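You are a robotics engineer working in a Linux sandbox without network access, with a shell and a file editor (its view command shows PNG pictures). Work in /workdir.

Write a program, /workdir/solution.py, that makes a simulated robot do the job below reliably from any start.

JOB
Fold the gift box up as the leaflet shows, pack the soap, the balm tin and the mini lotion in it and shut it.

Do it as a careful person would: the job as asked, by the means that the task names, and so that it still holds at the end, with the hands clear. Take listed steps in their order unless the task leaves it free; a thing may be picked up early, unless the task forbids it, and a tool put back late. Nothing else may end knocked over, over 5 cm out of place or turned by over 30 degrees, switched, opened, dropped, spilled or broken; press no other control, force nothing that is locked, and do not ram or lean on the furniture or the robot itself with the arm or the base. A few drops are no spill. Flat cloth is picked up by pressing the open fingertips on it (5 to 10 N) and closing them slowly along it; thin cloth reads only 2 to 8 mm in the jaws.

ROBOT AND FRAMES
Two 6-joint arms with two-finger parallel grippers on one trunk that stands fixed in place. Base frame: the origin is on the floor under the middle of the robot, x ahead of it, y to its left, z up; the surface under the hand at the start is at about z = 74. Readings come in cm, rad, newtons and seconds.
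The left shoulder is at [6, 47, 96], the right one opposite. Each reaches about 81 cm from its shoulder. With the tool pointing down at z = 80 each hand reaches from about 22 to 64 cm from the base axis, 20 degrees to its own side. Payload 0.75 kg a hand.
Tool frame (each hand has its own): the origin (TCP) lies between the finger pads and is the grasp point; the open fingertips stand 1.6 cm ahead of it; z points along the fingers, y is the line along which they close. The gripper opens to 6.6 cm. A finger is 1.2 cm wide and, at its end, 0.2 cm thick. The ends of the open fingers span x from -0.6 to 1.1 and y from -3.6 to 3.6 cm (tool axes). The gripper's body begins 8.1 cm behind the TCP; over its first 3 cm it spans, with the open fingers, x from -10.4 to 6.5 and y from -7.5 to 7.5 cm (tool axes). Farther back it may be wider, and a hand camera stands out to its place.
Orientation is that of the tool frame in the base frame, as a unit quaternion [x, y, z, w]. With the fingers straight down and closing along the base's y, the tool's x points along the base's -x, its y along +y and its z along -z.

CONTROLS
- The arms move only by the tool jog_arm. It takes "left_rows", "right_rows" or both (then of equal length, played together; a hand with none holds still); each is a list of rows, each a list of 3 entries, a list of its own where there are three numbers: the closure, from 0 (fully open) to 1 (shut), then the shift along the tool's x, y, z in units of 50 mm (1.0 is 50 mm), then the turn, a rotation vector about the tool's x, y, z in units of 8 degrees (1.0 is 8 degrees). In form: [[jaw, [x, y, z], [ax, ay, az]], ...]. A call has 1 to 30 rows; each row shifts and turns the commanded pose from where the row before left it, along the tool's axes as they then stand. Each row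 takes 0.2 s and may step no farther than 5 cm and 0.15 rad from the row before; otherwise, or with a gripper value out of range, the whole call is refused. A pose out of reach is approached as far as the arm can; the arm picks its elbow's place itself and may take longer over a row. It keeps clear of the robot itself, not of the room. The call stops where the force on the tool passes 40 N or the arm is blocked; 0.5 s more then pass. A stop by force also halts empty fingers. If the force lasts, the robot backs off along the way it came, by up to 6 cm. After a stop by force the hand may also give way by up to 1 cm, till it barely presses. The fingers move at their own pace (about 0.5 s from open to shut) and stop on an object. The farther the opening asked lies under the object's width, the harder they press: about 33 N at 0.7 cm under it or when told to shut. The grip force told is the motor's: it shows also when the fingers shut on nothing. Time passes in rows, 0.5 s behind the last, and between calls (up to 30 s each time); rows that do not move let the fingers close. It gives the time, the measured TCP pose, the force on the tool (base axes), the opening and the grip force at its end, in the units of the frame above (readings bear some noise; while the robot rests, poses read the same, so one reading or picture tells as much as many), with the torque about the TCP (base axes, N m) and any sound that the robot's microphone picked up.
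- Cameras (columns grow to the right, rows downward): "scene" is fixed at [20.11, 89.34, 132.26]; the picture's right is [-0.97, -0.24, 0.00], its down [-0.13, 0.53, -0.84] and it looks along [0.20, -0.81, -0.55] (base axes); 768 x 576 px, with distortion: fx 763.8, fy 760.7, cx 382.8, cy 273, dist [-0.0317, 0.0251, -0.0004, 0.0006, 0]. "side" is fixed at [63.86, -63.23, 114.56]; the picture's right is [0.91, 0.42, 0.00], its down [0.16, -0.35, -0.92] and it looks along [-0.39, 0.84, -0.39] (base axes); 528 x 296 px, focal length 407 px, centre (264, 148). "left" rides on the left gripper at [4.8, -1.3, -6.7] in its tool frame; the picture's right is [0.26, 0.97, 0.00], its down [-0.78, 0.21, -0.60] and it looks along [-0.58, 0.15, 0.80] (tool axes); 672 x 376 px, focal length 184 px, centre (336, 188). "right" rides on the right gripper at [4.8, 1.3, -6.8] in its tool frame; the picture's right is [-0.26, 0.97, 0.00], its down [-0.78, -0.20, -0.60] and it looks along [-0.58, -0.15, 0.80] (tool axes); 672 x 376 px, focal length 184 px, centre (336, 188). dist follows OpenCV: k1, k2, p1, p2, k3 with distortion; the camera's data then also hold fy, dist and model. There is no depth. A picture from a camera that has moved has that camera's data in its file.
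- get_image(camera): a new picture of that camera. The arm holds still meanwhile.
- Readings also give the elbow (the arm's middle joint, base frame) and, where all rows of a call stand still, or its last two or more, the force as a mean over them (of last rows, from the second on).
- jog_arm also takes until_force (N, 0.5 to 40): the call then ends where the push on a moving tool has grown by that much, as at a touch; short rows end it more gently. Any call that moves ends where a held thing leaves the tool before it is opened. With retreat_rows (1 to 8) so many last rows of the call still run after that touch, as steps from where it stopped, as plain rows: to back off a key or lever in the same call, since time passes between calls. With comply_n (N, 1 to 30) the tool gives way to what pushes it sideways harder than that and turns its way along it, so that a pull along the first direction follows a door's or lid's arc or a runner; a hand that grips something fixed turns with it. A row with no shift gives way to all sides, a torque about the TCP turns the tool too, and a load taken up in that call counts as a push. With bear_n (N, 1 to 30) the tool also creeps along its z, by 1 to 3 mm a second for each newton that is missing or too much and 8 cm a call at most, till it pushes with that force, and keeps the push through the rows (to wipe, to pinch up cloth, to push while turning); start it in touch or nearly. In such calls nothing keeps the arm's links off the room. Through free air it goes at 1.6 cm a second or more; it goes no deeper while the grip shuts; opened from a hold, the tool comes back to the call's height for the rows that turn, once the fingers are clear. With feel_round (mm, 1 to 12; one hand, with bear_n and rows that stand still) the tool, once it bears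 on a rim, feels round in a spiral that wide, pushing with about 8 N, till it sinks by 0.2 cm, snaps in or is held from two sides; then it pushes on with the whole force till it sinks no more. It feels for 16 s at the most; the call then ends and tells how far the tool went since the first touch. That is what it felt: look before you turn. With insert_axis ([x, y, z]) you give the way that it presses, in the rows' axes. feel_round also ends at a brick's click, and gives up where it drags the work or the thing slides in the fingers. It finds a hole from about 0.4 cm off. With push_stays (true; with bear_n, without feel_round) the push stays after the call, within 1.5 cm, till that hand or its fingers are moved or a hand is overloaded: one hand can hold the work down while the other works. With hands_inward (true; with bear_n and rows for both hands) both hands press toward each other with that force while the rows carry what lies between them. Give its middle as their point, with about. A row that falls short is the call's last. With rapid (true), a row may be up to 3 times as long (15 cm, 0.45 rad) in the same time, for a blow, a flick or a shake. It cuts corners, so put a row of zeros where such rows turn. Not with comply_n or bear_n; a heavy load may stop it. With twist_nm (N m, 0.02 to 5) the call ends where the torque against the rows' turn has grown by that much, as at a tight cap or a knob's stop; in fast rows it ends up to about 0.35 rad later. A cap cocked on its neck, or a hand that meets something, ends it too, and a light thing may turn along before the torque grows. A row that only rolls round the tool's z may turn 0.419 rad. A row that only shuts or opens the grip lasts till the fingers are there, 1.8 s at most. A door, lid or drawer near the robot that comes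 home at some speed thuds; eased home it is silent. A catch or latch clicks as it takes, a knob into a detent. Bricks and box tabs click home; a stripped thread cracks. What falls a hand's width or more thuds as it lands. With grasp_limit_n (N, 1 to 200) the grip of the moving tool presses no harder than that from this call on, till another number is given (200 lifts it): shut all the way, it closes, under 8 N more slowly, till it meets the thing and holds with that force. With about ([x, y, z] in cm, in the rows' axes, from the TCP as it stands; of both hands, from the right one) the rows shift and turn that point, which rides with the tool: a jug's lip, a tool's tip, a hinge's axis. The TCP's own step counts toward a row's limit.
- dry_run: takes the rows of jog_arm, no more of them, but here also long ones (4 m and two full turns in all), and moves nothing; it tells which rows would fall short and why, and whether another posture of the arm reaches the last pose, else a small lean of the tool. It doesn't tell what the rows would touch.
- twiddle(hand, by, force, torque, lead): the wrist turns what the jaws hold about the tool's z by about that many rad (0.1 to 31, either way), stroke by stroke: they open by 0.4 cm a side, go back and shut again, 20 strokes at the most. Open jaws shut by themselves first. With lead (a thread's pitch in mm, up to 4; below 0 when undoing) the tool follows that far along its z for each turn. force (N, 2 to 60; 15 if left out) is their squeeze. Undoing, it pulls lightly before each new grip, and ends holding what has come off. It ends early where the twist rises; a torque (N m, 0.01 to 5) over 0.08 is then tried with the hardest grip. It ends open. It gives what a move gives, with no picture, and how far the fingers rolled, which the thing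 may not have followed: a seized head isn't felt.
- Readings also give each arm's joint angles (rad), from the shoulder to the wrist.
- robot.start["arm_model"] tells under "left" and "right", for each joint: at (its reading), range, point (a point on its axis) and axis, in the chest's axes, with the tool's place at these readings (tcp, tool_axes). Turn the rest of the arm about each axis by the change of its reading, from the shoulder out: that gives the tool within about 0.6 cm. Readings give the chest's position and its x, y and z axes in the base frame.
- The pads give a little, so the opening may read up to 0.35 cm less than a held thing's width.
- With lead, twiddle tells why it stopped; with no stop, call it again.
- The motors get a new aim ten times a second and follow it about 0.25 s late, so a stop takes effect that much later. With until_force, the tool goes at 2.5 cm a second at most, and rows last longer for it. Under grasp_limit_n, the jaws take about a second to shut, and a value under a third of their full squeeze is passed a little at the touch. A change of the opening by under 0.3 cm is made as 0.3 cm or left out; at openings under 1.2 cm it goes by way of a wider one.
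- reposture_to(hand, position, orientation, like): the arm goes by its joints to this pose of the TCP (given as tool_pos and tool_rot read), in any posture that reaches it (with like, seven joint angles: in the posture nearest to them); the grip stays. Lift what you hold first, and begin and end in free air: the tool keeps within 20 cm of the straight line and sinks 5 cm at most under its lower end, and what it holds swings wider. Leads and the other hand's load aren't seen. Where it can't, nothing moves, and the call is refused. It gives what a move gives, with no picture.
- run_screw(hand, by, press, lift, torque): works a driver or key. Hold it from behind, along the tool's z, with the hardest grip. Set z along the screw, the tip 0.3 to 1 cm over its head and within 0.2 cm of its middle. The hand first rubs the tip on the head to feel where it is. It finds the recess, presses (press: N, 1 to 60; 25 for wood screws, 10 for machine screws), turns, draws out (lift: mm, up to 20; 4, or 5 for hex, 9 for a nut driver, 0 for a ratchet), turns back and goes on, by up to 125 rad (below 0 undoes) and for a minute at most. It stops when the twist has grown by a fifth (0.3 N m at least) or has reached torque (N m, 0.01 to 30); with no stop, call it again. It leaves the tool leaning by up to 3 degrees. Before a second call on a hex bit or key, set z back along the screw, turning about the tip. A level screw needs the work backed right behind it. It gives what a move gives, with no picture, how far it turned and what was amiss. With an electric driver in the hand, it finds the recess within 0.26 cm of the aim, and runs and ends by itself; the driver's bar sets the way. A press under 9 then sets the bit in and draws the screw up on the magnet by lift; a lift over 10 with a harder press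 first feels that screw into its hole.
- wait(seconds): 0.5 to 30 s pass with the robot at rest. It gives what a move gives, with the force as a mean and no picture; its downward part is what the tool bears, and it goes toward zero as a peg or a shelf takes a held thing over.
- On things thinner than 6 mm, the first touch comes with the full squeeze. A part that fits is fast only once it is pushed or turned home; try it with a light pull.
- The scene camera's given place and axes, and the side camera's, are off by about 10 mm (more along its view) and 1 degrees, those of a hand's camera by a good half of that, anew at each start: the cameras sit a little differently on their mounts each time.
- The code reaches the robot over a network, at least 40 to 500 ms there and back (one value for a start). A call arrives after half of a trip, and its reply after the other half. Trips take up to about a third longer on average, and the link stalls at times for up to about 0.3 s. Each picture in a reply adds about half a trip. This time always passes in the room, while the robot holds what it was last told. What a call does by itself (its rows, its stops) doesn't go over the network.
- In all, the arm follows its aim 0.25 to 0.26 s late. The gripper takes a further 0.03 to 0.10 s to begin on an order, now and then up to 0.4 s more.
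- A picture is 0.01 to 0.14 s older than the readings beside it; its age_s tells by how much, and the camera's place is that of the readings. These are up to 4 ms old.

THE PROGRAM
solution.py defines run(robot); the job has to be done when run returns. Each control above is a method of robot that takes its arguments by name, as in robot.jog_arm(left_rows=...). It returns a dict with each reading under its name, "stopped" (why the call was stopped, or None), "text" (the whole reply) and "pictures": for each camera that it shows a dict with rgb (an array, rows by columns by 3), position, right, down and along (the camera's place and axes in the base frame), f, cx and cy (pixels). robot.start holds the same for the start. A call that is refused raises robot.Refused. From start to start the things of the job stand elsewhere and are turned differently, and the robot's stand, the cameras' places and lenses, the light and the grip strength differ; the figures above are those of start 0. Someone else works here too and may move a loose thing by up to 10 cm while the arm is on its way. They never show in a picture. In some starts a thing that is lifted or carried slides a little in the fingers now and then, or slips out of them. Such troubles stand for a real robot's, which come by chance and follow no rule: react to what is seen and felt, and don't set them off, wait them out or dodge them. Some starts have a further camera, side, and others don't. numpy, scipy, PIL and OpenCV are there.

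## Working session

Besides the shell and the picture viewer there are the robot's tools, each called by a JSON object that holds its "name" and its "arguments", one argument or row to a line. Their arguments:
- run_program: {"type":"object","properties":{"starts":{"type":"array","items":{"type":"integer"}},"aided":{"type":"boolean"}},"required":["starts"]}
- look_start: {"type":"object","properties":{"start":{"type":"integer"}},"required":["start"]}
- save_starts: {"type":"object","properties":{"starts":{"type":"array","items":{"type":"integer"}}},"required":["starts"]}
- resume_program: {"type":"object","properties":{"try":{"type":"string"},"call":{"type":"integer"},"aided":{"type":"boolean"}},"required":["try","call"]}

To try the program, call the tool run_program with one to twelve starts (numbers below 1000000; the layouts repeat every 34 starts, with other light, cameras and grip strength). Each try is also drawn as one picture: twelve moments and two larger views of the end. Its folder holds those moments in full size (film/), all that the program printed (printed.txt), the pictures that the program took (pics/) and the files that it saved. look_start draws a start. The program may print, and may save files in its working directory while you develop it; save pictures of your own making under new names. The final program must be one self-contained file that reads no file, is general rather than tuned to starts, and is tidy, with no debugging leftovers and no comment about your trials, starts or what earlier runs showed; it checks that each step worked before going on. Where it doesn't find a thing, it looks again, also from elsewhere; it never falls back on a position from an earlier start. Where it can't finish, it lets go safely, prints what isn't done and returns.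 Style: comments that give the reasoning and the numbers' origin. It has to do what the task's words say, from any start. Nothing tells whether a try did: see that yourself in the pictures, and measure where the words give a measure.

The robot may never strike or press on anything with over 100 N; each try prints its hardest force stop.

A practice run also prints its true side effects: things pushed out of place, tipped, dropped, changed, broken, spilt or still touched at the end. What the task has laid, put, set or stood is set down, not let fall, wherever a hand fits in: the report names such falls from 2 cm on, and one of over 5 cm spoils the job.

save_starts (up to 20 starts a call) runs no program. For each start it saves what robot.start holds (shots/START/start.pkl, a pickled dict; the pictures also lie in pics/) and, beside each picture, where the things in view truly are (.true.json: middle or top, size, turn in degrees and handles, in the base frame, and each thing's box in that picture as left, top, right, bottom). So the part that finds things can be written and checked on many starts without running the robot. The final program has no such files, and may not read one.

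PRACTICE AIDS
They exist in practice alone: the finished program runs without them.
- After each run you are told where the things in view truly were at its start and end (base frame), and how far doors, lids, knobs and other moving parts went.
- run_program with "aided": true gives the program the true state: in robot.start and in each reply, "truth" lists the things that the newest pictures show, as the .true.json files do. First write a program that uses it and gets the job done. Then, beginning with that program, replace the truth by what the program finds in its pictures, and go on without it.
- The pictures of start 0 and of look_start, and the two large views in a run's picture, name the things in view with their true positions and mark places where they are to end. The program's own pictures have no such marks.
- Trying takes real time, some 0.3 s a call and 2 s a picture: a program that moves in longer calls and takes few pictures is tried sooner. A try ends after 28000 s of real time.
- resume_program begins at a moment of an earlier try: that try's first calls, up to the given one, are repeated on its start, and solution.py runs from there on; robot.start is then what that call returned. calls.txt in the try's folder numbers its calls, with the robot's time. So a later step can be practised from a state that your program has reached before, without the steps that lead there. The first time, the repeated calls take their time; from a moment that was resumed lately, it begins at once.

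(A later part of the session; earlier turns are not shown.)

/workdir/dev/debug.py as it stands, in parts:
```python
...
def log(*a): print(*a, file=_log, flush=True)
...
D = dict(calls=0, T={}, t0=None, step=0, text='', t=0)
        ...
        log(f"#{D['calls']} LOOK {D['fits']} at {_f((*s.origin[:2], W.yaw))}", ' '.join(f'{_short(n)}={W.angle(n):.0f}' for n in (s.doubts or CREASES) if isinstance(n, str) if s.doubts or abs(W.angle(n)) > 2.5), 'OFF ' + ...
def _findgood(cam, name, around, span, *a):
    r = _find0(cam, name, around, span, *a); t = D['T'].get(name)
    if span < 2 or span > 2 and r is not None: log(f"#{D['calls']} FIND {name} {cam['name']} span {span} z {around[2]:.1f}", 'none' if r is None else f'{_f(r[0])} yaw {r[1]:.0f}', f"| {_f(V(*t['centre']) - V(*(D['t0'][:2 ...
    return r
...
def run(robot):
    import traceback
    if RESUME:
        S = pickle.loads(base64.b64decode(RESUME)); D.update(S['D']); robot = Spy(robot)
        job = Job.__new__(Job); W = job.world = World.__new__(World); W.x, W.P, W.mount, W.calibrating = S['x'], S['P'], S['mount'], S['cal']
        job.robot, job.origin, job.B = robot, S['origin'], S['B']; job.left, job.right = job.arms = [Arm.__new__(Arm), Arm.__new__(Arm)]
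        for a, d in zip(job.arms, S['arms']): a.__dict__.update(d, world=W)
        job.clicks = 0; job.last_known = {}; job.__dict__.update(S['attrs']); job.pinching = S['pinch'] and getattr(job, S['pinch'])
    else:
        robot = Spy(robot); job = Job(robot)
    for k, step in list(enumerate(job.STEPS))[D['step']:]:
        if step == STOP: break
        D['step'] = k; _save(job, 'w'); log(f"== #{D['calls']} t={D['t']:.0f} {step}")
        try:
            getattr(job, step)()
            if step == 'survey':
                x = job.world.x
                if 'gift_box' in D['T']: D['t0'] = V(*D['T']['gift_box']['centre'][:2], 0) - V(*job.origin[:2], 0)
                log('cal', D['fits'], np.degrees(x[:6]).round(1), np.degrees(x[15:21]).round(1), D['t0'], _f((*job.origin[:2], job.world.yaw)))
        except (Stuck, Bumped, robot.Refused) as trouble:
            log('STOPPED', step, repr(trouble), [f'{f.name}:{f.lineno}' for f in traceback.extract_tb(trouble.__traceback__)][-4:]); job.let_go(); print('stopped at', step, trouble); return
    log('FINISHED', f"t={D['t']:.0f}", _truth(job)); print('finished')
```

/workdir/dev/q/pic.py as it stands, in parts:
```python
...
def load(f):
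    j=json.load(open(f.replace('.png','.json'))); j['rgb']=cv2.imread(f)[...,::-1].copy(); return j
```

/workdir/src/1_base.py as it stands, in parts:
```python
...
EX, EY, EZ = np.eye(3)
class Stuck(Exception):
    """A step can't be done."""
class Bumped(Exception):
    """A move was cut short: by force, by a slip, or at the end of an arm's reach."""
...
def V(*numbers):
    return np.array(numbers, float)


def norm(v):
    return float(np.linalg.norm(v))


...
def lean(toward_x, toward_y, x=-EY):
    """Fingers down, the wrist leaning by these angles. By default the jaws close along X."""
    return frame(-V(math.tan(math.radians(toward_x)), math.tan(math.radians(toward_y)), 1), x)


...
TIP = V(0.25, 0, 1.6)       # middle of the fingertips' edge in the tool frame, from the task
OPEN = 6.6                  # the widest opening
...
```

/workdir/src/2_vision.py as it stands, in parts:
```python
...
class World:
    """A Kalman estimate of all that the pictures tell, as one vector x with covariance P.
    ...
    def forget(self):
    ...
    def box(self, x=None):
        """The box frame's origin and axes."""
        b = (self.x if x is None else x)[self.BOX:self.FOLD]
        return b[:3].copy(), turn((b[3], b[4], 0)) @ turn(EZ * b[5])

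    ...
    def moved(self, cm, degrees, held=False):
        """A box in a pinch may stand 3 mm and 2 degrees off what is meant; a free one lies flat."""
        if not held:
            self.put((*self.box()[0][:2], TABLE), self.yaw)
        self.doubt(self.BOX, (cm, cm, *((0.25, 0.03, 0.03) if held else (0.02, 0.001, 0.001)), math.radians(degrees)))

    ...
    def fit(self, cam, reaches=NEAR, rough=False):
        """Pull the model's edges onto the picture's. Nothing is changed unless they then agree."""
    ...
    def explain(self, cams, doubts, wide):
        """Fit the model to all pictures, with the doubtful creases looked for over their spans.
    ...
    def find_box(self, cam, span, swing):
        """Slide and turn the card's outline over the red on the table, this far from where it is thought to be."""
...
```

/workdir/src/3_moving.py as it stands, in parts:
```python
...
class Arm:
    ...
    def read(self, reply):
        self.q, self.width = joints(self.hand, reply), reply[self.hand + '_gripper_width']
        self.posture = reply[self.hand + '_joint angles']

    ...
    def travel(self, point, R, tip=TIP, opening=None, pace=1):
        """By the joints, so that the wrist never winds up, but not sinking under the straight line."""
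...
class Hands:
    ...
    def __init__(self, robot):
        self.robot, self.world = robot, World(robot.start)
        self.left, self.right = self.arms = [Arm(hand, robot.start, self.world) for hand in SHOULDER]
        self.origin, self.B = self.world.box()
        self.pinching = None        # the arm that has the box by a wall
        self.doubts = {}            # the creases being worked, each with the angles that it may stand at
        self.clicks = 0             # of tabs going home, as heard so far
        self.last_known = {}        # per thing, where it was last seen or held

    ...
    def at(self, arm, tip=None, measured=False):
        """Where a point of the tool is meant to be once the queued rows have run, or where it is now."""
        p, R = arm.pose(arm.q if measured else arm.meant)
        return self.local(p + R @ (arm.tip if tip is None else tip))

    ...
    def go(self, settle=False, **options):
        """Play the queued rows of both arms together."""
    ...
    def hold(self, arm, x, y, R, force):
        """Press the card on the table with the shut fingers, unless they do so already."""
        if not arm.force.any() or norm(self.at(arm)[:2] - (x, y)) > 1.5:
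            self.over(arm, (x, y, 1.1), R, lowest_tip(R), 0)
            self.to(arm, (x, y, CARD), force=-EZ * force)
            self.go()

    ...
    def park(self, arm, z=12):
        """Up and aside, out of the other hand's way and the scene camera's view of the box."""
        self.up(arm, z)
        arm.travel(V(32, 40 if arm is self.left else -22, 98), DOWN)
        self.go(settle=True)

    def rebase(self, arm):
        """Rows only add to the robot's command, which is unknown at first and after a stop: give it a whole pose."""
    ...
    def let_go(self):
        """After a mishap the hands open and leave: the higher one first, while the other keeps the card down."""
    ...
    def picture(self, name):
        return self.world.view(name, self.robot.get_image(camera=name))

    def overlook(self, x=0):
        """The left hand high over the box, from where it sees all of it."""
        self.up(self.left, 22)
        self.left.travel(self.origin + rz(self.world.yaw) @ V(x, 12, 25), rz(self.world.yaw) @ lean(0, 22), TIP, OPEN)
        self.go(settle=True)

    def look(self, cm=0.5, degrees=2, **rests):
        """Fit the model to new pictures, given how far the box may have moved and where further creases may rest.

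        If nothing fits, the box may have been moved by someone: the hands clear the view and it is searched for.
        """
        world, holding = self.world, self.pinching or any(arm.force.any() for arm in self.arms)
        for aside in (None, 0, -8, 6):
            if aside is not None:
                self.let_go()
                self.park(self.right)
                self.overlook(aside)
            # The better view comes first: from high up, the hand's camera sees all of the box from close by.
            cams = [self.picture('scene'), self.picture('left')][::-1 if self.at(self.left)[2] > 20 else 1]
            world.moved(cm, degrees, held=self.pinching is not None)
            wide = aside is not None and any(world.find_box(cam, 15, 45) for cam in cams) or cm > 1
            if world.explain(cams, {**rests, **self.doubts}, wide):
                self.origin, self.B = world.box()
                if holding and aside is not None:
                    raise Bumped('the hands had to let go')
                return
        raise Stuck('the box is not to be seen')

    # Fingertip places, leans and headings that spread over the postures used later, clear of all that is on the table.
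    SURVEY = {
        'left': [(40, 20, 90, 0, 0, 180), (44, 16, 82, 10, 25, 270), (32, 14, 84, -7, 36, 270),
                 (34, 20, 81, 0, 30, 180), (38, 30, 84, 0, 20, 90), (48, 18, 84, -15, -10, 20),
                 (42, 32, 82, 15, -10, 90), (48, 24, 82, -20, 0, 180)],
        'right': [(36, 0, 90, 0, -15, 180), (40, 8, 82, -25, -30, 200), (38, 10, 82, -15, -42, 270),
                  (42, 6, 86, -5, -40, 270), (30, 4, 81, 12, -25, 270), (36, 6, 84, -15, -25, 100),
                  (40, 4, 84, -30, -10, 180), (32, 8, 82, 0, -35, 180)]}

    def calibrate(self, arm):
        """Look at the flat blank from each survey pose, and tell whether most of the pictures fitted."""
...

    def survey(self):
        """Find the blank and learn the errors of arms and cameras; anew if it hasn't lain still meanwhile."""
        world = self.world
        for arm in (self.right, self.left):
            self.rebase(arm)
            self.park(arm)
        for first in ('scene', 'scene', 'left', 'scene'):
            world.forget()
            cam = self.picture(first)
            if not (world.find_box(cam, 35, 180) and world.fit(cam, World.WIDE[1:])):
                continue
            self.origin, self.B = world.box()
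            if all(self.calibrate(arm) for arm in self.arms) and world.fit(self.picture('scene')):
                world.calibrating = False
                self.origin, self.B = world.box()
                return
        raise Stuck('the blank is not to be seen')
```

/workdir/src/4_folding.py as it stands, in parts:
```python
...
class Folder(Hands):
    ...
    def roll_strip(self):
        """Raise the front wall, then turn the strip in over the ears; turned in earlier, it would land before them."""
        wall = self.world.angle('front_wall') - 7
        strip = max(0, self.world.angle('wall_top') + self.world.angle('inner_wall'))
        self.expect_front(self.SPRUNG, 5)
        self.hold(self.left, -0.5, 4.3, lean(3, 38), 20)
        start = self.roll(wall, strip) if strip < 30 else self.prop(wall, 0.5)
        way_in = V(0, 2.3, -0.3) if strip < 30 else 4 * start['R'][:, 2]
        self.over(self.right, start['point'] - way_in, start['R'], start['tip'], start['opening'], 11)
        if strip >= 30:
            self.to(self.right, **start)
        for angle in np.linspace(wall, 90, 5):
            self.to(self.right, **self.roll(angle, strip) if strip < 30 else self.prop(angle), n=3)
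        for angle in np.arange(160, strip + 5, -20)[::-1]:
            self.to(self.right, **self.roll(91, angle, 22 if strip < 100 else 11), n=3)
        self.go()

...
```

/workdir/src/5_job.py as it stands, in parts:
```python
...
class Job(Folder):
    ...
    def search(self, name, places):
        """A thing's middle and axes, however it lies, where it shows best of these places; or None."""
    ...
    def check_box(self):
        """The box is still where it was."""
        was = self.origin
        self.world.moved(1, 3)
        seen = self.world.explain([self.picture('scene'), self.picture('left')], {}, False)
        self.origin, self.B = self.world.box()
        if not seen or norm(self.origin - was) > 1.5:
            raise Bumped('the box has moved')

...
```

View /tmp/a.png

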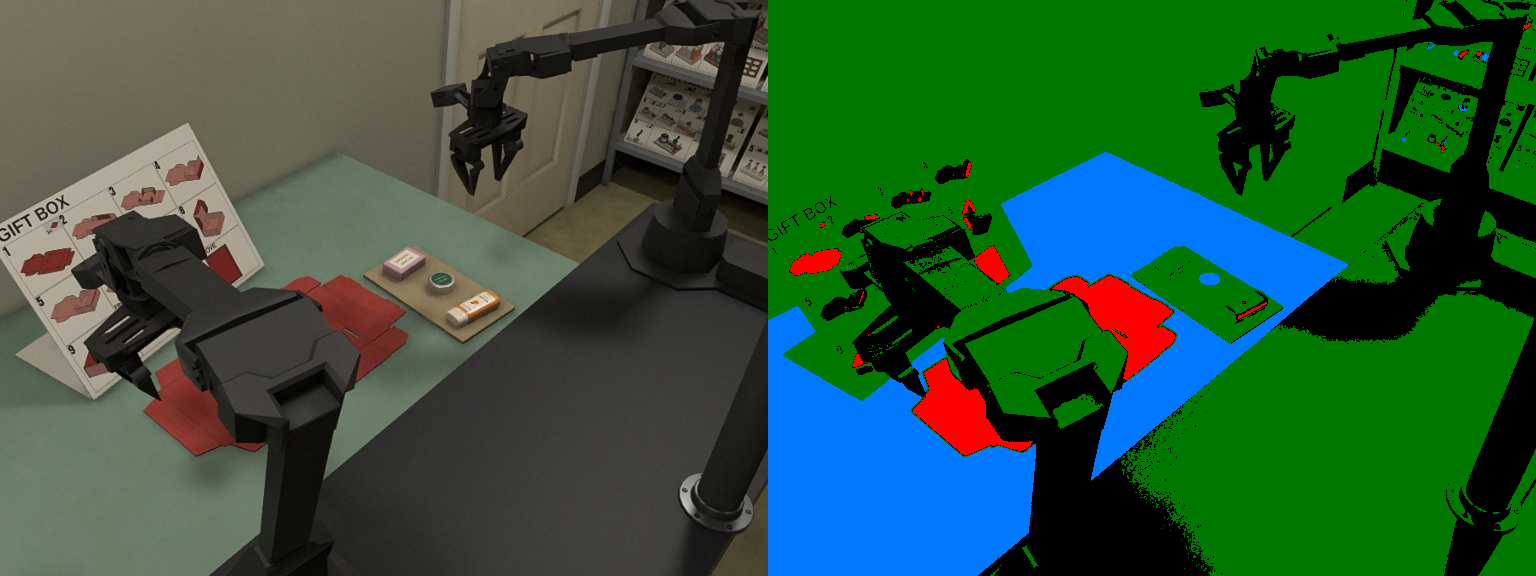

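```bash
cd /workdir; python3 - <<'E'
import json,glob,re,numpy as np
S={}
for f in glob.glob('runs/*/pics/000_scene.json')+glob.glob('shots/*/pics/000_scene.json')+glob.glob('shots/*/*scene.json'):
    if 'true' in f: continue
    m=re.search(r'(?:start|shots/)(\d+)',f); S[int(m[1])]=json.load(open(f))
for s in sorted(S):
    j=S[s]; p=np.array(j['position']); d=p-(42,5,74)
    print(f"{s}:az{np.degrees(np.arctan2(d[1],d[0])):.0f}/el{np.degrees(np.arcsin(d[2]/np.linalg.norm(d))):.0f}/d{np.linalg.norm(d):.0f}",end='  ')
E
ls shots | tr '\n' ' '
```

```text
0:az105/el34/d105  1:az103/el47/d136  2:az122/el37/d107  3:az66/el48/d146  4:az-146/el54/d106  5:az121/el59/d134  6:az-106/el39/d130  7:az-137/el43/d103  8:az111/el35/d180  9:az-63/el51/d94  10:az-132/el57/d134  11:az103/el49/d99  12:az-124/el58/d98  13:az50/el61/d96  14:az-134/el43/d182  15:az76/el49/d97  16:az118/el35/d133  17:az-148/el55/d98  18:az116/el44/d172  19:az105/el45/d100  20:az-124/el57/d100  21:az118/el47/d110  22:az115/el50/d101  23:az117/el34/d110  24:az112/el41/d105  25:az134/el45/d131  26:az103/el38/d100  27:az53/el62/d99  28:az112/el50/d104  29:az-101/el40/d130  30:az-138/el52/d98  31:az96/el43/d98  32:az114/el43/d103  33:az-102/el38/d93  102:az107/el40/d106  106:az100/el41/d104  108:az99/el51/d104  119:az-145/el56/d98  121:az-135/el40/d174  127:az122/el52/d99  136:az111/el35/d105  138:az-133/el62/d101  141:az-122/el54/d140  143:az-130/el37/d136  144:az108/el44/d106  145:az112/el39/d105  146:az119/el38/d107  147:az-137/el56/d102  149:az-137/el48/d104  150:az110/el52/d100  200:az116/el51/d97  201:az100/el46/d99  202:az-114/el57/d131  203:az-97/el36/d128  204:az114/el39/d106  205:az-132/el56/d96  206:az-120/el50/d173  207:az122/el47/d183  208:az-138/el49/d139  209:az138/el42/d130  210:az117/el38/d100  211:az105/el42/d97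  212:az99/el36/d105  213:az105/el41/d106  214:az117/el40/d108  215:az-133/el46/d104  216:az-127/el53/d173  217:az114/el43/d94  218:az-130/el53/d108  219:az106/el40/d97  220:az137/el42/d134  221:az110/el48/d179  222:az108/el37/d130  223:az109/el56/d138  224:az-119/el57/d102  225:az115/el35/d109  0 1 10 11 12 13 14 15 16 17 18 19 2 20 21 22 23 24 25 26 27 28 29 3 30 31 32 33 4 5 6 7 8 9 
```

{"name": "save_starts", "arguments": {
  "starts": [300,301,302,303,304,305,306,307,308,309,310,311,312,313,314,315,316,317,318,319]
}}

```text
shots/300: start.pkl, pics/000_scene.true.json, pics/000_right.true.json, pics/000_left.true.json, pics/000_side.true.json
shots/301: start.pkl, pics/000_scene.true.json, pics/000_right.true.json, pics/000_left.true.json, pics/000_side.true.json
shots/302: start.pkl, pics/000_scene.true.json, pics/000_right.true.json, pics/000_left.true.json, pics/000_side.true.json
shots/303: start.pkl, pics/000_scene.true.json, pics/000_right.true.json, pics/000_left.true.json, pics/000_side.true.json
shots/304: start.pkl, pics/000_scene.true.json, pics/000_right.true.json, pics/000_left.true.json, pics/000_side.true.json
shots/305: start.pkl, pics/000_scene.true.json, pics/000_right.true.json, pics/000_left.true.json, pics/000_side.true.json
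shots/306: start.pkl, pics/000_scene.true.json, pics/000_right.true.json, pics/000_left.true.json, pics/000_side.true.json
shots/307: start.pkl, pics/000_scene.true.json, pics/000_right.true.json, pics/000_left.true.json, pics/000_side.true.json
shots/308: start.pkl, pics/000_scene.true.json, pics/000_right.true.json, pics/000_left.true.json, pics/000_side.true.json
shots/309: start.pkl, pics/000_scene.true.json, pics/000_right.true.json, pics/000_left.true.json, pics/000_side.true.json
shots/310: start.pkl, pics/000_scene.true.json, pics/000_right.true.json, pics/000_left.true.json, pics/000_side.true.json
shots/311: start.pkl, pics/000_scene.true.json, pics/000_right.true.json, pics/000_left.true.json, pics/000_side.true.json
shots/312: start.pkl, pics/000_scene.true.json, pics/000_right.true.json, pics/000_left.true.json, pics/000_side.true.json
shots/313: start.pkl, pics/000_scene.true.json, pics/000_right.true.json, pics/000_left.true.json, pics/000_side.true.json
shots/314: start.pkl, pics/000_scene.true.json, pics/000_right.true.json, pics/000_left.true.json, pics/000_side.true.json
shots/315: start.pkl, pics/000_scene.true.json, pics/000_right.true.json, pics/000_left.true.json, pics/000_side.true.json
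shots/316: start.pkl, pics/000_scene.true.json, pics/000_right.true.json, pics/000_left.true.json, pics/000_side.true.json
shots/317: start.pkl, pics/000_scene.true.json, pics/000_right.true.json, pics/000_left.true.json, pics/000_side.true.json
shots/318: start.pkl, pics/000_scene.true.json, pics/000_right.true.json, pics/000_left.true.json, pics/000_side.true.json
shots/319: start.pkl, pics/000_scene.true.json, pics/000_right.true.json, pics/000_left.true.json, pics/000_side.true.json
```

{"name": "save_starts", "arguments": {
  "starts": [320,321,322,323,324,325,326,327,328,329,330,331,332,333,334,335,336,337,338,339]
}}

```text
shots/320: start.pkl, pics/000_scene.true.json, pics/000_right.true.json, pics/000_left.true.json, pics/000_side.true.json
shots/321: start.pkl, pics/000_scene.true.json, pics/000_right.true.json, pics/000_left.true.json, pics/000_side.true.json
shots/322: start.pkl, pics/000_scene.true.json, pics/000_right.true.json, pics/000_left.true.json, pics/000_side.true.json
shots/323: start.pkl, pics/000_scene.true.json, pics/000_right.true.json, pics/000_left.true.json, pics/000_side.true.json
shots/324: start.pkl, pics/000_scene.true.json, pics/000_right.true.json, pics/000_left.true.json, pics/000_side.true.json
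shots/325: start.pkl, pics/000_scene.true.json, pics/000_right.true.json, pics/000_left.true.json, pics/000_side.true.json
shots/326: start.pkl, pics/000_scene.true.json, pics/000_right.true.json, pics/000_left.true.json, pics/000_side.true.json
shots/327: start.pkl, pics/000_scene.true.json, pics/000_right.true.json, pics/000_left.true.json, pics/000_side.true.json
shots/328: start.pkl, pics/000_scene.true.json, pics/000_right.true.json, pics/000_left.true.json, pics/000_side.true.json
shots/329: start.pkl, pics/000_scene.true.json, pics/000_right.true.json, pics/000_left.true.json, pics/000_side.true.json
shots/330: start.pkl, pics/000_scene.true.json, pics/000_right.true.json, pics/000_left.true.json, pics/000_side.true.json
shots/331: start.pkl, pics/000_scene.true.json, pics/000_right.true.json, pics/000_left.true.json, pics/000_side.true.json
shots/332: start.pkl, pics/000_scene.true.json, pics/000_right.true.json, pics/000_left.true.json, pics/000_side.true.json
shots/333: start.pkl, pics/000_scene.true.json, pics/000_right.true.json, pics/000_left.true.json, pics/000_side.true.json
shots/334: start.pkl, pics/000_scene.true.json, pics/000_right.true.json, pics/000_left.true.json, pics/000_side.true.json
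shots/335: start.pkl, pics/000_scene.true.json, pics/000_right.true.json, pics/000_left.true.json, pics/000_side.true.json
shots/336: start.pkl, pics/000_scene.true.json, pics/000_right.true.json, pics/000_left.true.json, pics/000_side.true.json
shots/337: start.pkl, pics/000_scene.true.json, pics/000_right.true.json, pics/000_left.true.json, pics/000_side.true.json
shots/338: start.pkl, pics/000_scene.true.json, pics/000_right.true.json, pics/000_left.true.json, pics/000_side.true.json
shots/339: start.pkl, pics/000_scene.true.json, pics/000_right.true.json, pics/000_left.true.json, pics/000_side.true.json
```

{"name": "save_starts", "arguments": {
  "starts": [340,341,342,343,344,345,346,347,348,349,350,351,352,353,354,355,356,357,358,359]
}}

```text
shots/340: start.pkl, pics/000_scene.true.json, pics/000_right.true.json, pics/000_left.true.json, pics/000_side.true.json
shots/341: start.pkl, pics/000_scene.true.json, pics/000_right.true.json, pics/000_left.true.json, pics/000_side.true.json
shots/342: start.pkl, pics/000_scene.true.json, pics/000_right.true.json, pics/000_left.true.json, pics/000_side.true.json
shots/343: start.pkl, pics/000_scene.true.json, pics/000_right.true.json, pics/000_left.true.json, pics/000_side.true.json
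shots/344: start.pkl, pics/000_scene.true.json, pics/000_right.true.json, pics/000_left.true.json, pics/000_side.true.json
shots/345: start.pkl, pics/000_scene.true.json, pics/000_right.true.json, pics/000_left.true.json, pics/000_side.true.json
shots/346: start.pkl, pics/000_scene.true.json, pics/000_right.true.json, pics/000_left.true.json, pics/000_side.true.json
shots/347: start.pkl, pics/000_scene.true.json, pics/000_right.true.json, pics/000_left.true.json, pics/000_side.true.json
shots/348: start.pkl, pics/000_scene.true.json, pics/000_right.true.json, pics/000_left.true.json, pics/000_side.true.json
shots/349: start.pkl, pics/000_scene.true.json, pics/000_right.true.json, pics/000_left.true.json, pics/000_side.true.json
shots/350: start.pkl, pics/000_scene.true.json, pics/000_right.true.json, pics/000_left.true.json, pics/000_side.true.json
shots/351: start.pkl, pics/000_scene.true.json, pics/000_right.true.json, pics/000_left.true.json, pics/000_side.true.json
shots/352: start.pkl, pics/000_scene.true.json, pics/000_right.true.json, pics/000_left.true.json, pics/000_side.true.json
shots/353: start.pkl, pics/000_scene.true.json, pics/000_right.true.json, pics/000_left.true.json, pics/000_side.true.json
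shots/354: start.pkl, pics/000_scene.true.json, pics/000_right.true.json, pics/000_left.true.json, pics/000_side.true.json
shots/355: start.pkl, pics/000_scene.true.json, pics/000_right.true.json, pics/000_left.true.json, pics/000_side.true.json
shots/356: start.pkl, pics/000_scene.true.json, pics/000_right.true.json, pics/000_left.true.json, pics/000_side.true.json
shots/357: start.pkl, pics/000_scene.true.json, pics/000_right.true.json, pics/000_left.true.json, pics/000_side.true.json
shots/358: start.pkl, pics/000_scene.true.json, pics/000_right.true.json, pics/000_left.true.json, pics/000_side.true.json
shots/359: start.pkl, pics/000_scene.true.json, pics/000_right.true.json, pics/000_left.true.json, pics/000_side.true.json
```

{"name": "save_starts", "arguments": {
  "starts": [360,361,362,363,364,365,366,367,368,369,370,371,372,373,374,375,376,377,378,379]
}}

```text
shots/360: start.pkl, pics/000_scene.true.json, pics/000_right.true.json, pics/000_left.true.json, pics/000_side.true.json
shots/361: start.pkl, pics/000_scene.true.json, pics/000_right.true.json, pics/000_left.true.json, pics/000_side.true.json
shots/362: start.pkl, pics/000_scene.true.json, pics/000_right.true.json, pics/000_left.true.json, pics/000_side.true.json
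shots/363: start.pkl, pics/000_scene.true.json, pics/000_right.true.json, pics/000_left.true.json, pics/000_side.true.json
shots/364: start.pkl, pics/000_scene.true.json, pics/000_right.true.json, pics/000_left.true.json, pics/000_side.true.json
shots/365: start.pkl, pics/000_scene.true.json, pics/000_right.true.json, pics/000_left.true.json, pics/000_side.true.json
shots/366: start.pkl, pics/000_scene.true.json, pics/000_right.true.json, pics/000_left.true.json, pics/000_side.true.json
shots/367: start.pkl, pics/000_scene.true.json, pics/000_right.true.json, pics/000_left.true.json, pics/000_side.true.json
shots/368: start.pkl, pics/000_scene.true.json, pics/000_right.true.json, pics/000_left.true.json, pics/000_side.true.json
shots/369: start.pkl, pics/000_scene.true.json, pics/000_right.true.json, pics/000_left.true.json, pics/000_side.true.json
shots/370: start.pkl, pics/000_scene.true.json, pics/000_right.true.json, pics/000_left.true.json, pics/000_side.true.json
shots/371: start.pkl, pics/000_scene.true.json, pics/000_right.true.json, pics/000_left.true.json, pics/000_side.true.json
shots/372: start.pkl, pics/000_scene.true.json, pics/000_right.true.json, pics/000_left.true.json, pics/000_side.true.json
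shots/373: start.pkl, pics/000_scene.true.json, pics/000_right.true.json, pics/000_left.true.json, pics/000_side.true.json
shots/374: start.pkl, pics/000_scene.true.json, pics/000_right.true.json, pics/000_left.true.json, pics/000_side.true.json
shots/375: start.pkl, pics/000_scene.true.json, pics/000_right.true.json, pics/000_left.true.json, pics/000_side.true.json
shots/376: start.pkl, pics/000_scene.true.json, pics/000_right.true.json, pics/000_left.true.json, pics/000_side.true.json
shots/377: start.pkl, pics/000_scene.true.json, pics/000_right.true.json, pics/000_left.true.json, pics/000_side.true.json
shots/378: start.pkl, pics/000_scene.true.json, pics/000_right.true.json, pics/000_left.true.json, pics/000_side.true.json
shots/379: start.pkl, pics/000_scene.true.json, pics/000_right.true.json, pics/000_left.true.json, pics/000_side.true.json
```

```bash
cd /workdir; cat > dev/q/cams.py <<'E'
import json,glob,re,numpy as np,sys
S={}
for f in glob.glob('shots/*/pics/000_scene.json'):
    S[int(f.split('/')[1])]=json.load(open(f))
out=[]
for s in sorted(S):
    if s<int(sys.argv[1]): continue
    j=S[s]; p=np.array(j['position']); d=p-(42,5,74)
    out.append((np.degrees(np.arctan2(d[1],d[0])),f"{s}:{np.degrees(np.arctan2(d[1],d[0])):.0f}/{np.degrees(np.arcsin(d[2]/np.linalg.norm(d))):.0f}/{np.linalg.norm(d):.0f}"))
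print('  '.join(t for _,t in sorted(out)))
E
python3 dev/q/cams.py 300
```

```text
304:-143/48/96  340:-140/56/100  357:-139/54/97  303:-139/58/136  332:-137/54/99  321:-137/56/106  351:-136/43/103  347:-134/57/105  353:-131/52/110  317:-131/55/105  370:-129/53/174  379:-128/55/180  364:-127/55/98  324:-127/51/136  318:-125/58/98  360:-123/45/223  362:-123/55/101  373:-123/58/175  354:-122/52/112  339:-113/52/98  369:-112/52/134  335:-107/43/135  301:-98/53/90  305:-95/36/128  316:-81/39/124  349:-47/60/98  343:63/46/146  356:72/49/97  333:84/46/96  350:90/41/106  334:91/47/105  300:93/37/103  320:98/42/95  368:98/38/102  366:99/43/101  307:100/51/102  359:102/41/134  311:103/45/93  344:104/33/178  345:105/43/128  341:106/36/99  337:106/48/99  327:106/36/108  346:107/37/100  371:107/51/100  323:109/43/101  306:109/38/104  314:109/47/110  355:109/49/99  329:110/34/109  330:111/42/105  352:111/37/98  375:111/41/136  312:111/42/102  302:112/40/129  378:112/35/103  372:112/37/101  328:112/41/99  319:112/42/94  336:113/38/93  377:113/39/107  313:113/44/98  374:114/35/106  348:114/49/106  309:114/38/107  338:114/45/104  365:114/39/97  310:115/43/105  376:116/54/110  367:116/42/98  325:117/44/134  361:117/36/109  326:119/40/93  363:119/34/110  358:119/38/95  315:123/36/104  308:131/41/183  331:138/45/171  322:139/49/176  342:140/51/184
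```

```bash
cd /workdir; sed -n '/== .* roll_front/,/== .* raise_back/p' runs/091_start221/log.txt | sed -E 's/(fbe|nbe|ffe|nfe|fs|ns)=-?[0-9]+\?? //g' | cut -c1-200; sed -n '/try: the far wing/,/== .* pack/p' runs/091_start222/log.txt | sed -E 's/(fbe|nbe|ffe|nfe|fs|ns|fw|iw|wt)=-?[0-9]+\?? ?//g' | cut -c1-170 | head -20; grep -h "hold<roll_strip" runs/0[89]*/log.txt | awk '{print $8}' | tr '\n' ' '
```

```text
== #162 t=354 roll_front
-- #162 t=354 try: the front wall does not lock
#165 hold<roll_strip l -0.7,4.7,0.1 e -0.2,0.4,-0.2 F -6,7,22 w0.00 | -0.0,-0.1,-0.3 fw=32  
#169 roll_strip<act2 r -2.8,-5.0,1.8 e -0.3,-0.1,-0.1 F -3,1,4 w2.84 | 0.2,-0.2,-0.3 fw=89 iw=62 wt=97  
#170 seat_tabs<act2 l -0.7,4.3,0.2 e -0.2,-0.0,-0.1 F -0,-1,0 w0.00 r -2.8,-6.2,2.0 e -0.3,0.3,-0.4 F 2,2,2 w2.15 | 0.3,-0.3,0.7 fw=89 iw=66 wt=94 stopped in row 2 (left hand): the force on the tool p
#171 let_go<roll_front r -2.7,-6.1,2.7 e 0.1,0.1,0.7 F -1,-2,-1 w3.51 | 0.3,-0.5,1.7 fw=87 iw=61 wt=80  
#172 let_go<roll_front r -5.1,-5.8,13.1 e -0.1,0.1,1.1 F -2,-0,-2 w3.57 | 0.1,-0.6,0.7 fw=50 iw=39 wt=54  
#174 let_go<roll_front l -0.7,4.3,0.2 e -0.0,0.0,0.0 F -2,1,-3 w1.48 g0 | 0.2,-0.6,0.7 fw=49 iw=39 wt=54  
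#175 let_go<roll_front l -0.6,7.0,20.1 e -0.2,0.1,0.1 F -0,-0,-3 w2.58 | 0.1,-0.6,0.7 fw=49 iw=39 wt=54  
#180 LOOK LSLSLS at 38.3,12.6,13.8 iw=40 fw=54  | -0.1,-0.0,0.2 fw=49? iw=39 wt=54?
-- #180 t=389 try: the front wall does not lock
#183 hold<roll_strip l -0.7,4.4,0.1 e -0.2,0.1,-0.2 F -3,6,25 w0.00 | -0.0,-0.0,0.2 fw=49 iw=39 wt=54  
#187 roll_strip<act2 r -3.1,-5.1,1.3 e -0.6,-0.1,-0.6 F -2,2,1 w2.81 | -0.0,-0.1,0.2 fw=89 iw=78 wt=86  
#188 seat_tabs<act2 l -0.7,4.3,0.1 e -0.2,-0.0,-0.2 F -2,2,13 w0.00 r -2.9,-6.9,1.6 e -0.4,-0.3,-0.8 F 5,5,-5 w0.81 g32 | 0.1,-0.2,0.2 fw=90 iw=111 wt=69  
#189 seat_tabs<act2 r -3.0,-6.8,1.7 e -0.5,-0.2,-0.7 F 5,5,-5 w0.84 g15 | 0.1,-0.3,0.2 fw=90 iw=111 wt=69  
#192 seat_tabs<act2 l 6.3,-6.0,4.9 e 0.0,0.2,-0.2 F 3,-1,20 w0.00 | -0.0,-0.3,1.2 T1 fw=90 iw=100 wt=81 heard: click, click 
#193 seat_tabs<act2 l 5.5,-4.6,1.2 e -0.8,1.6,-3.9 F -0,-0,2 w0.00 r -3.0,-6.9,1.9 e -0.5,-0.4,-0.5 F -0,-1,-2 w2.17 | 0.8,-0.0,1.2 fw=90 iw=98 wt=81  
#194 seat_tabs<act2 l 9.0,0.4,9.5 e 0.0,0.4,-0.5 F 4,-5,-1 w0.00 | 1.0,-0.3,1.2 fw=90 iw=98 wt=81  
#195 seat_tabs<act2 r -5.9,-6.7,8.6 e -0.4,-0.1,-0.4 F 1,1,-2 w2.46 | 1.0,-0.3,1.2 fw=90 iw=98 wt=81  
#198 LOOK LSLSLS at 39.5,12.3,15.6 fw=90 OFF wt+7 iw-6 | -0.1,-0.1,-0.6 fw=90 iw=98 wt=81
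== #198 t=428 raise_back
-- #217 t=462 try: the far wing does not stay folded
#218 slide<present r -3.7,-6.8,2.6 e 0.0,0.1,-0.1 F 3,3,-3 w0.86 g21 | 0.3,-0.2,0.0 T15 bw=44  
#221 LOOK LSLSLS at 43.3,12.6,14.3 bw=43  | 0.1,-0.1,-0.3 T15 bw=44 
#224 bend<act2 l 10.8,17.2,9.7 e -0.0,0.1,-0.0 F 6,-3,-1 w5.26 | 0.1,-0.2,-0.3 T14 bw=44?  
#225 bend<act2 l 10.7,17.2,9.8 e -0.0,0.1,-0.0 F 3,-1,1 w0.22 | 0.1,-0.2,-0.3 T14 bw=44?  
#226 bend<act2 l 6.3,16.4,10.7 e 0.4,0.2,0.0 F 4,-1,2 w0.22 | 0.3,-0.3,-1.3 T14 bw=44? gw=145 f=-21  
#228 bend<act2 l 8.2,16.3,20.7 e -0.2,-0.1,-0.3 F -4,3,-2 w2.34 | 0.2,-0.3,-1.3 T13 bw=46 gw=87 f=-9  
#231 LOOK LSLSLS at 43.5,12.5,13.2 gw=86  | 0.1,-0.1,-0.2 T14 bw=46? gw=87 f=-9 
-- #231 t=510 try: the near wing does not stay folded
#235 bend<act2 l -10.8,16.9,10.1 e 0.0,0.1,0.0 F -1,2,-1 w5.26 | 0.1,-0.1,-0.2 T14 bw=46? gw=87? f=-9  
#236 bend<act2 l -10.5,16.8,10.0 e 0.3,0.0,-0.1 F -1,2,-1 w0.22 | 0.1,-0.0,-0.2 T14 bw=46? gw=87? f=-9  
#237 bend<act2 l -6.2,15.5,11.7 e -0.3,-0.3,0.7 F -1,2,1 w0.22 | -0.4,-0.0,3.8 T15 bw=46 gw=87? f=-14 l=-3 nw=140  
#239 bend<act2 l -8.8,16.0,21.4 e -0.5,0.1,0.4 F -0,1,-2 w2.27 | -0.4,0.1,2.8 T15 bw=46 gw=87? f=-9 l=-3? nw=81  
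#243 LOOK LSLSLS at 43.2,12.6,15.3 nw=81  | -0.0,-0.0,0.7 T15 bw=46 gw=87? f=-9 nw=81? 
-- #243 t=566 try: the near wing does not stay folded
#247 bend<act2 l -8.8,15.3,11.6 e -0.2,0.1,-0.2 F -0,-0,1 w5.29 | 0.1,-0.0,-0.3 T15 bw=46? gw=87? f=-9 nw=81  
#248 bend<act2 l -8.6,15.0,11.6 e 0.0,-0.2,-0.2 F 0,-0,1 w0.22 | -0.0,-0.0,0.7 T15 bw=46? gw=87? f=-9 nw=80  
#249 bend<act2 l -6.1,15.9,10.9 e -0.2,-0.2,0.0 F 0,1,1 w0.22 | -0.2,0.1,1.7 T16 bw=46? gw=87 f=-24 nw=144  
#251 bend<act2 l -8.3,16.3,20.8 e 0.1,-0.0,-0.2 F -2,3,-2 w2.30 | -0.0,-0.0,1.7 T16 bw=46 gw=87? f=-11 nw=87  
#255 LOOK LSLSLS at 43.2,12.7,15.7 nw=86  | -0.1,-0.1,0.3 T16 bw=46? gw=87? f=-11 nw=87 
-7,8,26 -3,5,23 -4,7,25 -2,4,20 -4,9,24 -3,5,24 -4,6,24 -3,5,23 -4,3,22 -2,4,23 -5,6,22 -3,7,24 -4,7,25 -6,7,27 -6,8,25 -7,11,30 -3,4,22 -4,6,24 -6,11,28 -2,5,24 -2,3,20 -3,5,24 -4,4,23 -3,6,23 -3,5,21 -4,7,23 -4,4,19 -3,4,25 -4,7,22 -4,6,23 -2,5,25 -6,7,22 -3,6,25 -4,7,26 -5,7,24 -6,9,27 -6,8,27 
```

```bash
cd /workdir; python3 - <<'E'
def sub(f,a,b):
    s=open(f).read(); assert s.count(a)==1,(f,a,s.count(a)); open(f,'w').write(s.replace(a,b))
def between_(f,a,b,new):
    s=open(f).read(); i=s.index(a); j=s.index(b,i) if b else len(s); open(f,'w').write(s[:i]+new+s[j:])
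f='src/3_moving.py'
between_(f,'    def look(self, cm=0.5','    # Fingertip places','''    def glance(self, cm, degrees, doubts, lost=False):
        """Fit the model to new pictures, given how far the box may have moved. Tells whether they fitted."""
        world, cams = self.world, [self.picture(name) for name in self.cameras]
        if self.at(self.left)[2] > 20:      # the better view comes first: from there the hand sees all of the box
            cams.reverse()
        world.moved(cm, degrees, held=self.pinching is not None)
        fitted = world.explain(cams, doubts, lost and any(world.find_box(cam, 15, 45) for cam in cams) or cm > 1)
        if fitted:
            self.origin, self.B = world.box()
        return fitted

    def look(self, cm=0.5, degrees=2, **rests):
        """See how the box stands; rests are the angles to try for further creases than those being worked.

        If nothing fits, an arm may hide it. Else someone has moved it: the hands clear the view and it is searched for.
        """
        doubts, busy = {**rests, **self.doubts}, [arm for arm in self.arms if arm.force.any() or arm is self.pinching]
        if self.glance(cm, degrees, doubts):
            return
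        if self.left not in busy:
            self.overlook(-3)
            if self.glance(cm, degrees, doubts):
                return
        for aside in (0, -8, 6):
            self.let_go()
            self.park(self.right)
            self.overlook(aside)
            if self.glance(cm, degrees, doubts, lost=True):
                if busy:
                    raise Bumped('the hands had to let go')
                return
        raise Stuck('the box is not to be seen')

''')
between_(f,'    def survey(self):',None,'''    def sight_blank(self, arm, y):
        """A first fit, by the scene camera or, since an arm may stand in its way, by a hand from over the table."""
        self.world.forget()
        if arm:
            arm.travel(V(36, y, 101), lean(-12, 0, -EX), TIP, OPEN)
            self.go(settle=True)
        cam = self.picture(arm.hand if arm else 'scene')
        seen = self.world.find_box(cam, 35, 180) and self.world.fit(cam, World.WIDE[1:])
        self.origin, self.B = self.world.box()
        if arm:
            self.park(arm)
        return seen

    def survey(self):
        """Find the blank and learn the errors of arms and cameras; anew if it hasn't lain still meanwhile."""
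        world = self.world
        for arm in (self.right, self.left):
            self.rebase(arm)
            self.park(arm)
        for eye in ((None, 0), (self.left, 14), (self.right, 0), (self.left, 26), (None, 0)):
            if self.sight_blank(*eye) and all(self.calibrate(arm) for arm in self.arms):
                if not world.fit(self.picture('scene'), World.WIDE[2:] if eye[0] else World.NEAR):
                    if not eye[0]:
                        continue
                    self.cameras = ['left']
                world.calibrating = False
                self.origin, self.B = world.box()
                return
        raise Stuck('the blank is not to be seen')

''')
sub(f,"        self.pinching = None        # the arm","        self.cameras = ['scene', 'left']        # those that the box is followed with\n        self.pinching = None        # the arm")
sub('src/5_job.py','''        was = self.origin
        self.world.moved(1, 3)
        seen = self.world.explain([self.picture('scene'), self.picture('left')], {}, False)
        self.origin, self.B = self.world.box()
        if not seen or norm(self.origin - was) > 1.5:
''','''        was = self.origin
        if not self.glance(1, 3, {}) or norm(self.origin - was) > 1.5:
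''')
sub('src/4_folding.py',"self.hold(self.left, -0.5, 4.3, lean(3, 38), 20)","self.hold(self.left, -0.5, 4.3, lean(3, 38), 17)")
s=open('dev/debug.py').read()
s=s.replace("job.clicks = 0;","job.cameras = ['scene', 'left']; job.clicks = 0;")
s=s.replace("def _findgood(","""_cb0 = Job.check_box
def _cb(s):
    D['fits'] = ''
    try: _cb0(s)
    finally:
        if '!' in D['fits']: log(f"#{D['calls']} CHECK {D['fits']}")
Job.check_box = _cb
def _findgood(""",1)
open('dev/debug.py','w').write(s)
E
cat > dev/sum <<'E'
#!/usr/bin/env python3
"""sum RUNPREFIX: what was not plain sailing"""
import sys,glob,re,collections
for r in sorted(glob.glob('/workdir/runs/'+sys.argv[1]+'*')):
    L=open(r+'/log.txt').read().split('\n'); out=[]; tries=collections.Counter(); looks=collections.Counter()
    for l in L:
        if l.startswith('cal'): out.append('cal '+l.split()[1])
        elif l.startswith('-- ') and 'try:' in l: tries[re.sub(r'^the | does not.*| is not.*','',l.split('try: ')[1])]+=1
        elif ' LOOK ' in l or ' CHECK ' in l:
            f=l.split()[2]; last=re.findall(r'[SL]|[sl]!',f)[-2:]; looks['/'.join(sorted(last,key=str.lower))]+=1
            if len(re.findall(r'[SL]|[sl]!',f))>6 or all('!' in x for x in last): out.append(' '.join(l.split()[:3]))
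            off=[o for o in re.findall(r' ([a-z]+[+-]\d+)',l.split('|')[0].partition('OFF')[2]) if abs(int(re.search(r'[+-]\d+',o)[0]))>7 and o[:2] not in ('wt','iw') and not (o[0]=='f' and o[1]=='-' and ' l=9' in l)]
            if off: out.append(l.split()[0]+' OFF '+' '.join(off))
        elif 'BUMP' in l: out.append(' '.join(l.split()[:2])+' BUMP '+re.sub(r'stopped in | \(the readings.*|; the comm.*','',l.split('BUMPED ')[1])[:70])
        elif 'thud' in l: out.append(' '.join(l.split()[:2])+' thud')
        elif l.startswith('STOP'): out.append(l[:200])
        elif l.startswith('FINI'): out.append(' '.join(w for w in l.split() if w.startswith(('FINI','t=','bw','l=','wt','f='))))
    print('##',r[-12:],{k:v for k,v in tries.items() if v>(3 if k=='blank' else 2 if k=='box' else 1)},{k:v for k,v in looks.items() if k!='L/S'}); print('   '+'; '.join(o for o in out if o!='cal SLLLLLLLLRRRRRRRRS'))
E
dev/sum 091_start21; dev/mk && echo ok
```

```text
## 091_start210 {'blank': 4, 'far side': 2, 'front wall': 2} {}
   FINISHED t=934 bw=87 f=87 l=93 wt=88
## 091_start217 {'far side': 2, 'front wall': 2} {}
   #336 lift_to<carry BUMP row 5 (left hand): the held thing left the tool; FINISHED t=931 bw=87 f=87 l=92 wt=90
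## 091_start218 {'front wall': 2} {'l!/S': 1}
   FINISHED t=811 bw=87 f=87 l=93 wt=88
## 091_start219 {'front wall': 3} {}
   #155 swing<act2 BUMP row 11 (left hand): the held thing left the tool; #335 lift_to<carry BUMP row 10 (left hand): the held thing left the tool; FINISHED t=1047 bw=89 f=86 l=93 wt=88
ok
```

{"name": "run_program", "arguments": {
  "starts": [220],
  "aided": true
}}

```text
start 220: the program ran to its end; ended at 898 s after 392 calls; force stops 0; side effects: none; picture: runs/096_start220/film.png
truly, at the start (base frame, cm): gift box middle [46.4, 6.4, 74.1], turned 0.0 degrees; soap middle [46.7, -19.5, 75.9], turned -89.0 degrees; gift box inside top [46.4, 6.6, 74.3], turned 0.0 degrees; balm tin middle [37.8, -19.7, 75.8], turned -105.0 degrees; mini lotion middle [29.2, -17.9, 75.9], turned -10.0 degrees; gift box left side middle [35.3, 6.3, 74.1], turned to 0.0 degrees (shut 90.0, open 0.0); gift box left back ear middle [35.3, 15.6, 74.1], turned to 0.0 degrees (shut 90.0, open 0.0); parts board middle [37.9, -18.7, 74.4], turned -95.0 degrees; gift box back wall middle [46.3, 15.7, 74.1], turned to -0.0 degrees (shut 90.0, open 0.0); gift box left front ear middle [35.4, -3.2, 74.1], turned to -0.0 degrees (shut 90.0, open 0.0); gift box left lid wing middle [36.2, 24.7, 74.1], turned to 0.0 degrees (shut 90.0, open 0.0); gift box lid middle [46.2, 24.5, 74.1], turned to 0.0 degrees (shut 90.0, open 0.0); gift box front wall middle [46.5, -2.9, 74.1], turned to -0.0 degrees (shut 90.0, open 0.0); gift box wall top middle [46.5, -5.7, 74.1], turned to -0.0 degrees (shut 90.0, open 0.0); gift box inner wall middle [46.5, -8.4, 74.1], turned to 0.0 degrees (shut 90.0, open 0.0); gift box right side middle [57.5, 6.5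, 74.1], turned to 0.0 degrees (shut 90.0, open 0.0)
truly, at the end (base frame, cm): gift box middle [39.1, 17.1, 74.1], turned 13.0 degrees; soap middle [36.2, 14.8, 75.4], turned 10.0 degrees; gift box inside top [39.1, 17.3, 74.3], turned 13.0 degrees; balm tin middle [43.5, 16.7, 75.3], turned -13.0 degrees; mini lotion middle [38.8, 21.1, 75.4], turned 102.0 degrees; parts board middle [37.9, -18.7, 74.4], turned -95.0 degrees; gift box back wall middle [37.5, 23.9, 76.6], turned to 87.2 degrees (shut 90.0, open 0.0); gift box left back ear middle [31.8, 22.1, 76.6], turned to 89.4 degrees (shut 90.0, open 0.0); gift box right back ear middle [43.4, 24.9, 76.6], turned to 89.4 degrees (shut 90.0, open 0.0); gift box lid middle [39.0, 17.8, 79.2], turned to 90.9 degrees (shut 90.0, open 0.0); gift box left lid wing middle [31.0, 15.6, 77.4], turned to 87.6 degrees (shut 90.0, open 0.0); gift box right lid wing middle [47.1, 19.4, 77.4], turned to 87.6 degrees (shut 90.0, open 0.0); gift box left side middle [30.7, 15.1, 76.6], turned to 89.2 degrees (shut 90.0, open 0.0); gift box right side middle [47.6, 19.1, 76.6], turned to 89.2 degrees (shut 90.0, open 0.0); gift box wall top middle [40.7, 10.7, 79.0], turned to 87.7 degrees (shut 90.0, open 0.0); gift box lid flap middle [40.5, 11.5, 77.4], turned to 88.4 degrees (shut 90.0, open 0.0)
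truly, parts that move: gift box left side turns from 90 (shut) to 0 (open) degrees: 0 at the start, 0 to 144.3 on the way, 89.2 at the end; gift box left back ear turns from 90 (shut) to 0 (open) degrees: 0 at the start, -23 to 149.2 on the way, 89.4 at the end; gift box back wall turns from 90 (shut) to 0 (open) degrees: -0 at the start, -1.3 to 90.5 on the way, 87.2 at the end; gift box left front ear turns from 90 (shut) to 0 (open) degrees: -0 at the start, -23 to 149.8 on the way, 89.6 at the end; gift box left lid wing turns from 90 (shut) to 0 (open) degrees: 0 at the start, 0 to 145.8 on the way, 87.6 at the end; gift box lid turns from 90 (shut) to 0 (open) degrees: 0 at the start, -0.3 to 91 on the way, 90.9 at the end; gift box front wall turns from 90 (shut) to 0 (open) degrees: -0 at the start, -1.4 to 90.6 on the way, 89.4 at the end; gift box wall top turns from 90 (shut) to 0 (open) degrees: -0 at the start, -0.3 to 97.3 on the way, 87.7 at the end
finished
```

```bash
cd /workdir; dev/sum 092
```

```text
(no output)
```

```bash
cd /workdir && dev/sum 096 && wc -l src/*.py && cat dev/mk
```

```text
## 096_start220 {'front wall': 2} {'l!/S': 3}
   cal LLLLLLLLLRRRRRRRRS; FINISHED t=898 bw=87 f=88 l=91 wt=88
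   232 src/1_base.py
   491 src/2_vision.py
   334 src/3_moving.py
   538 src/4_folding.py
   481 src/5_job.py
  2076 total
#!/usr/bin/env python3
"""mk [final] [runs/X/wN.pkl] [stop=step] [extra.py]: build solution.py"""
import sys,glob,base64,os
os.chdir('/workdir'); s=''.join(open(f).read() for f in sorted(glob.glob('src/*.py')))
if 'final' not in sys.argv:
    s+=open('dev/debug.py').read()
    for a in sys.argv[1:]:
        if a.endswith('.pkl'): s=s.replace('RESUME = None','RESUME = %r'%base64.b64encode(open(a,'rb').read()).decode())
        if a.startswith('stop='): s=s.replace('STOP = None','STOP = %r'%a[5:])
        if a.endswith('.py'): s+=open(a).read()
open('solution.py','w').write(s); os.chdir('/tmp'); exec(compile(s,'solution.py','exec'),{})
```

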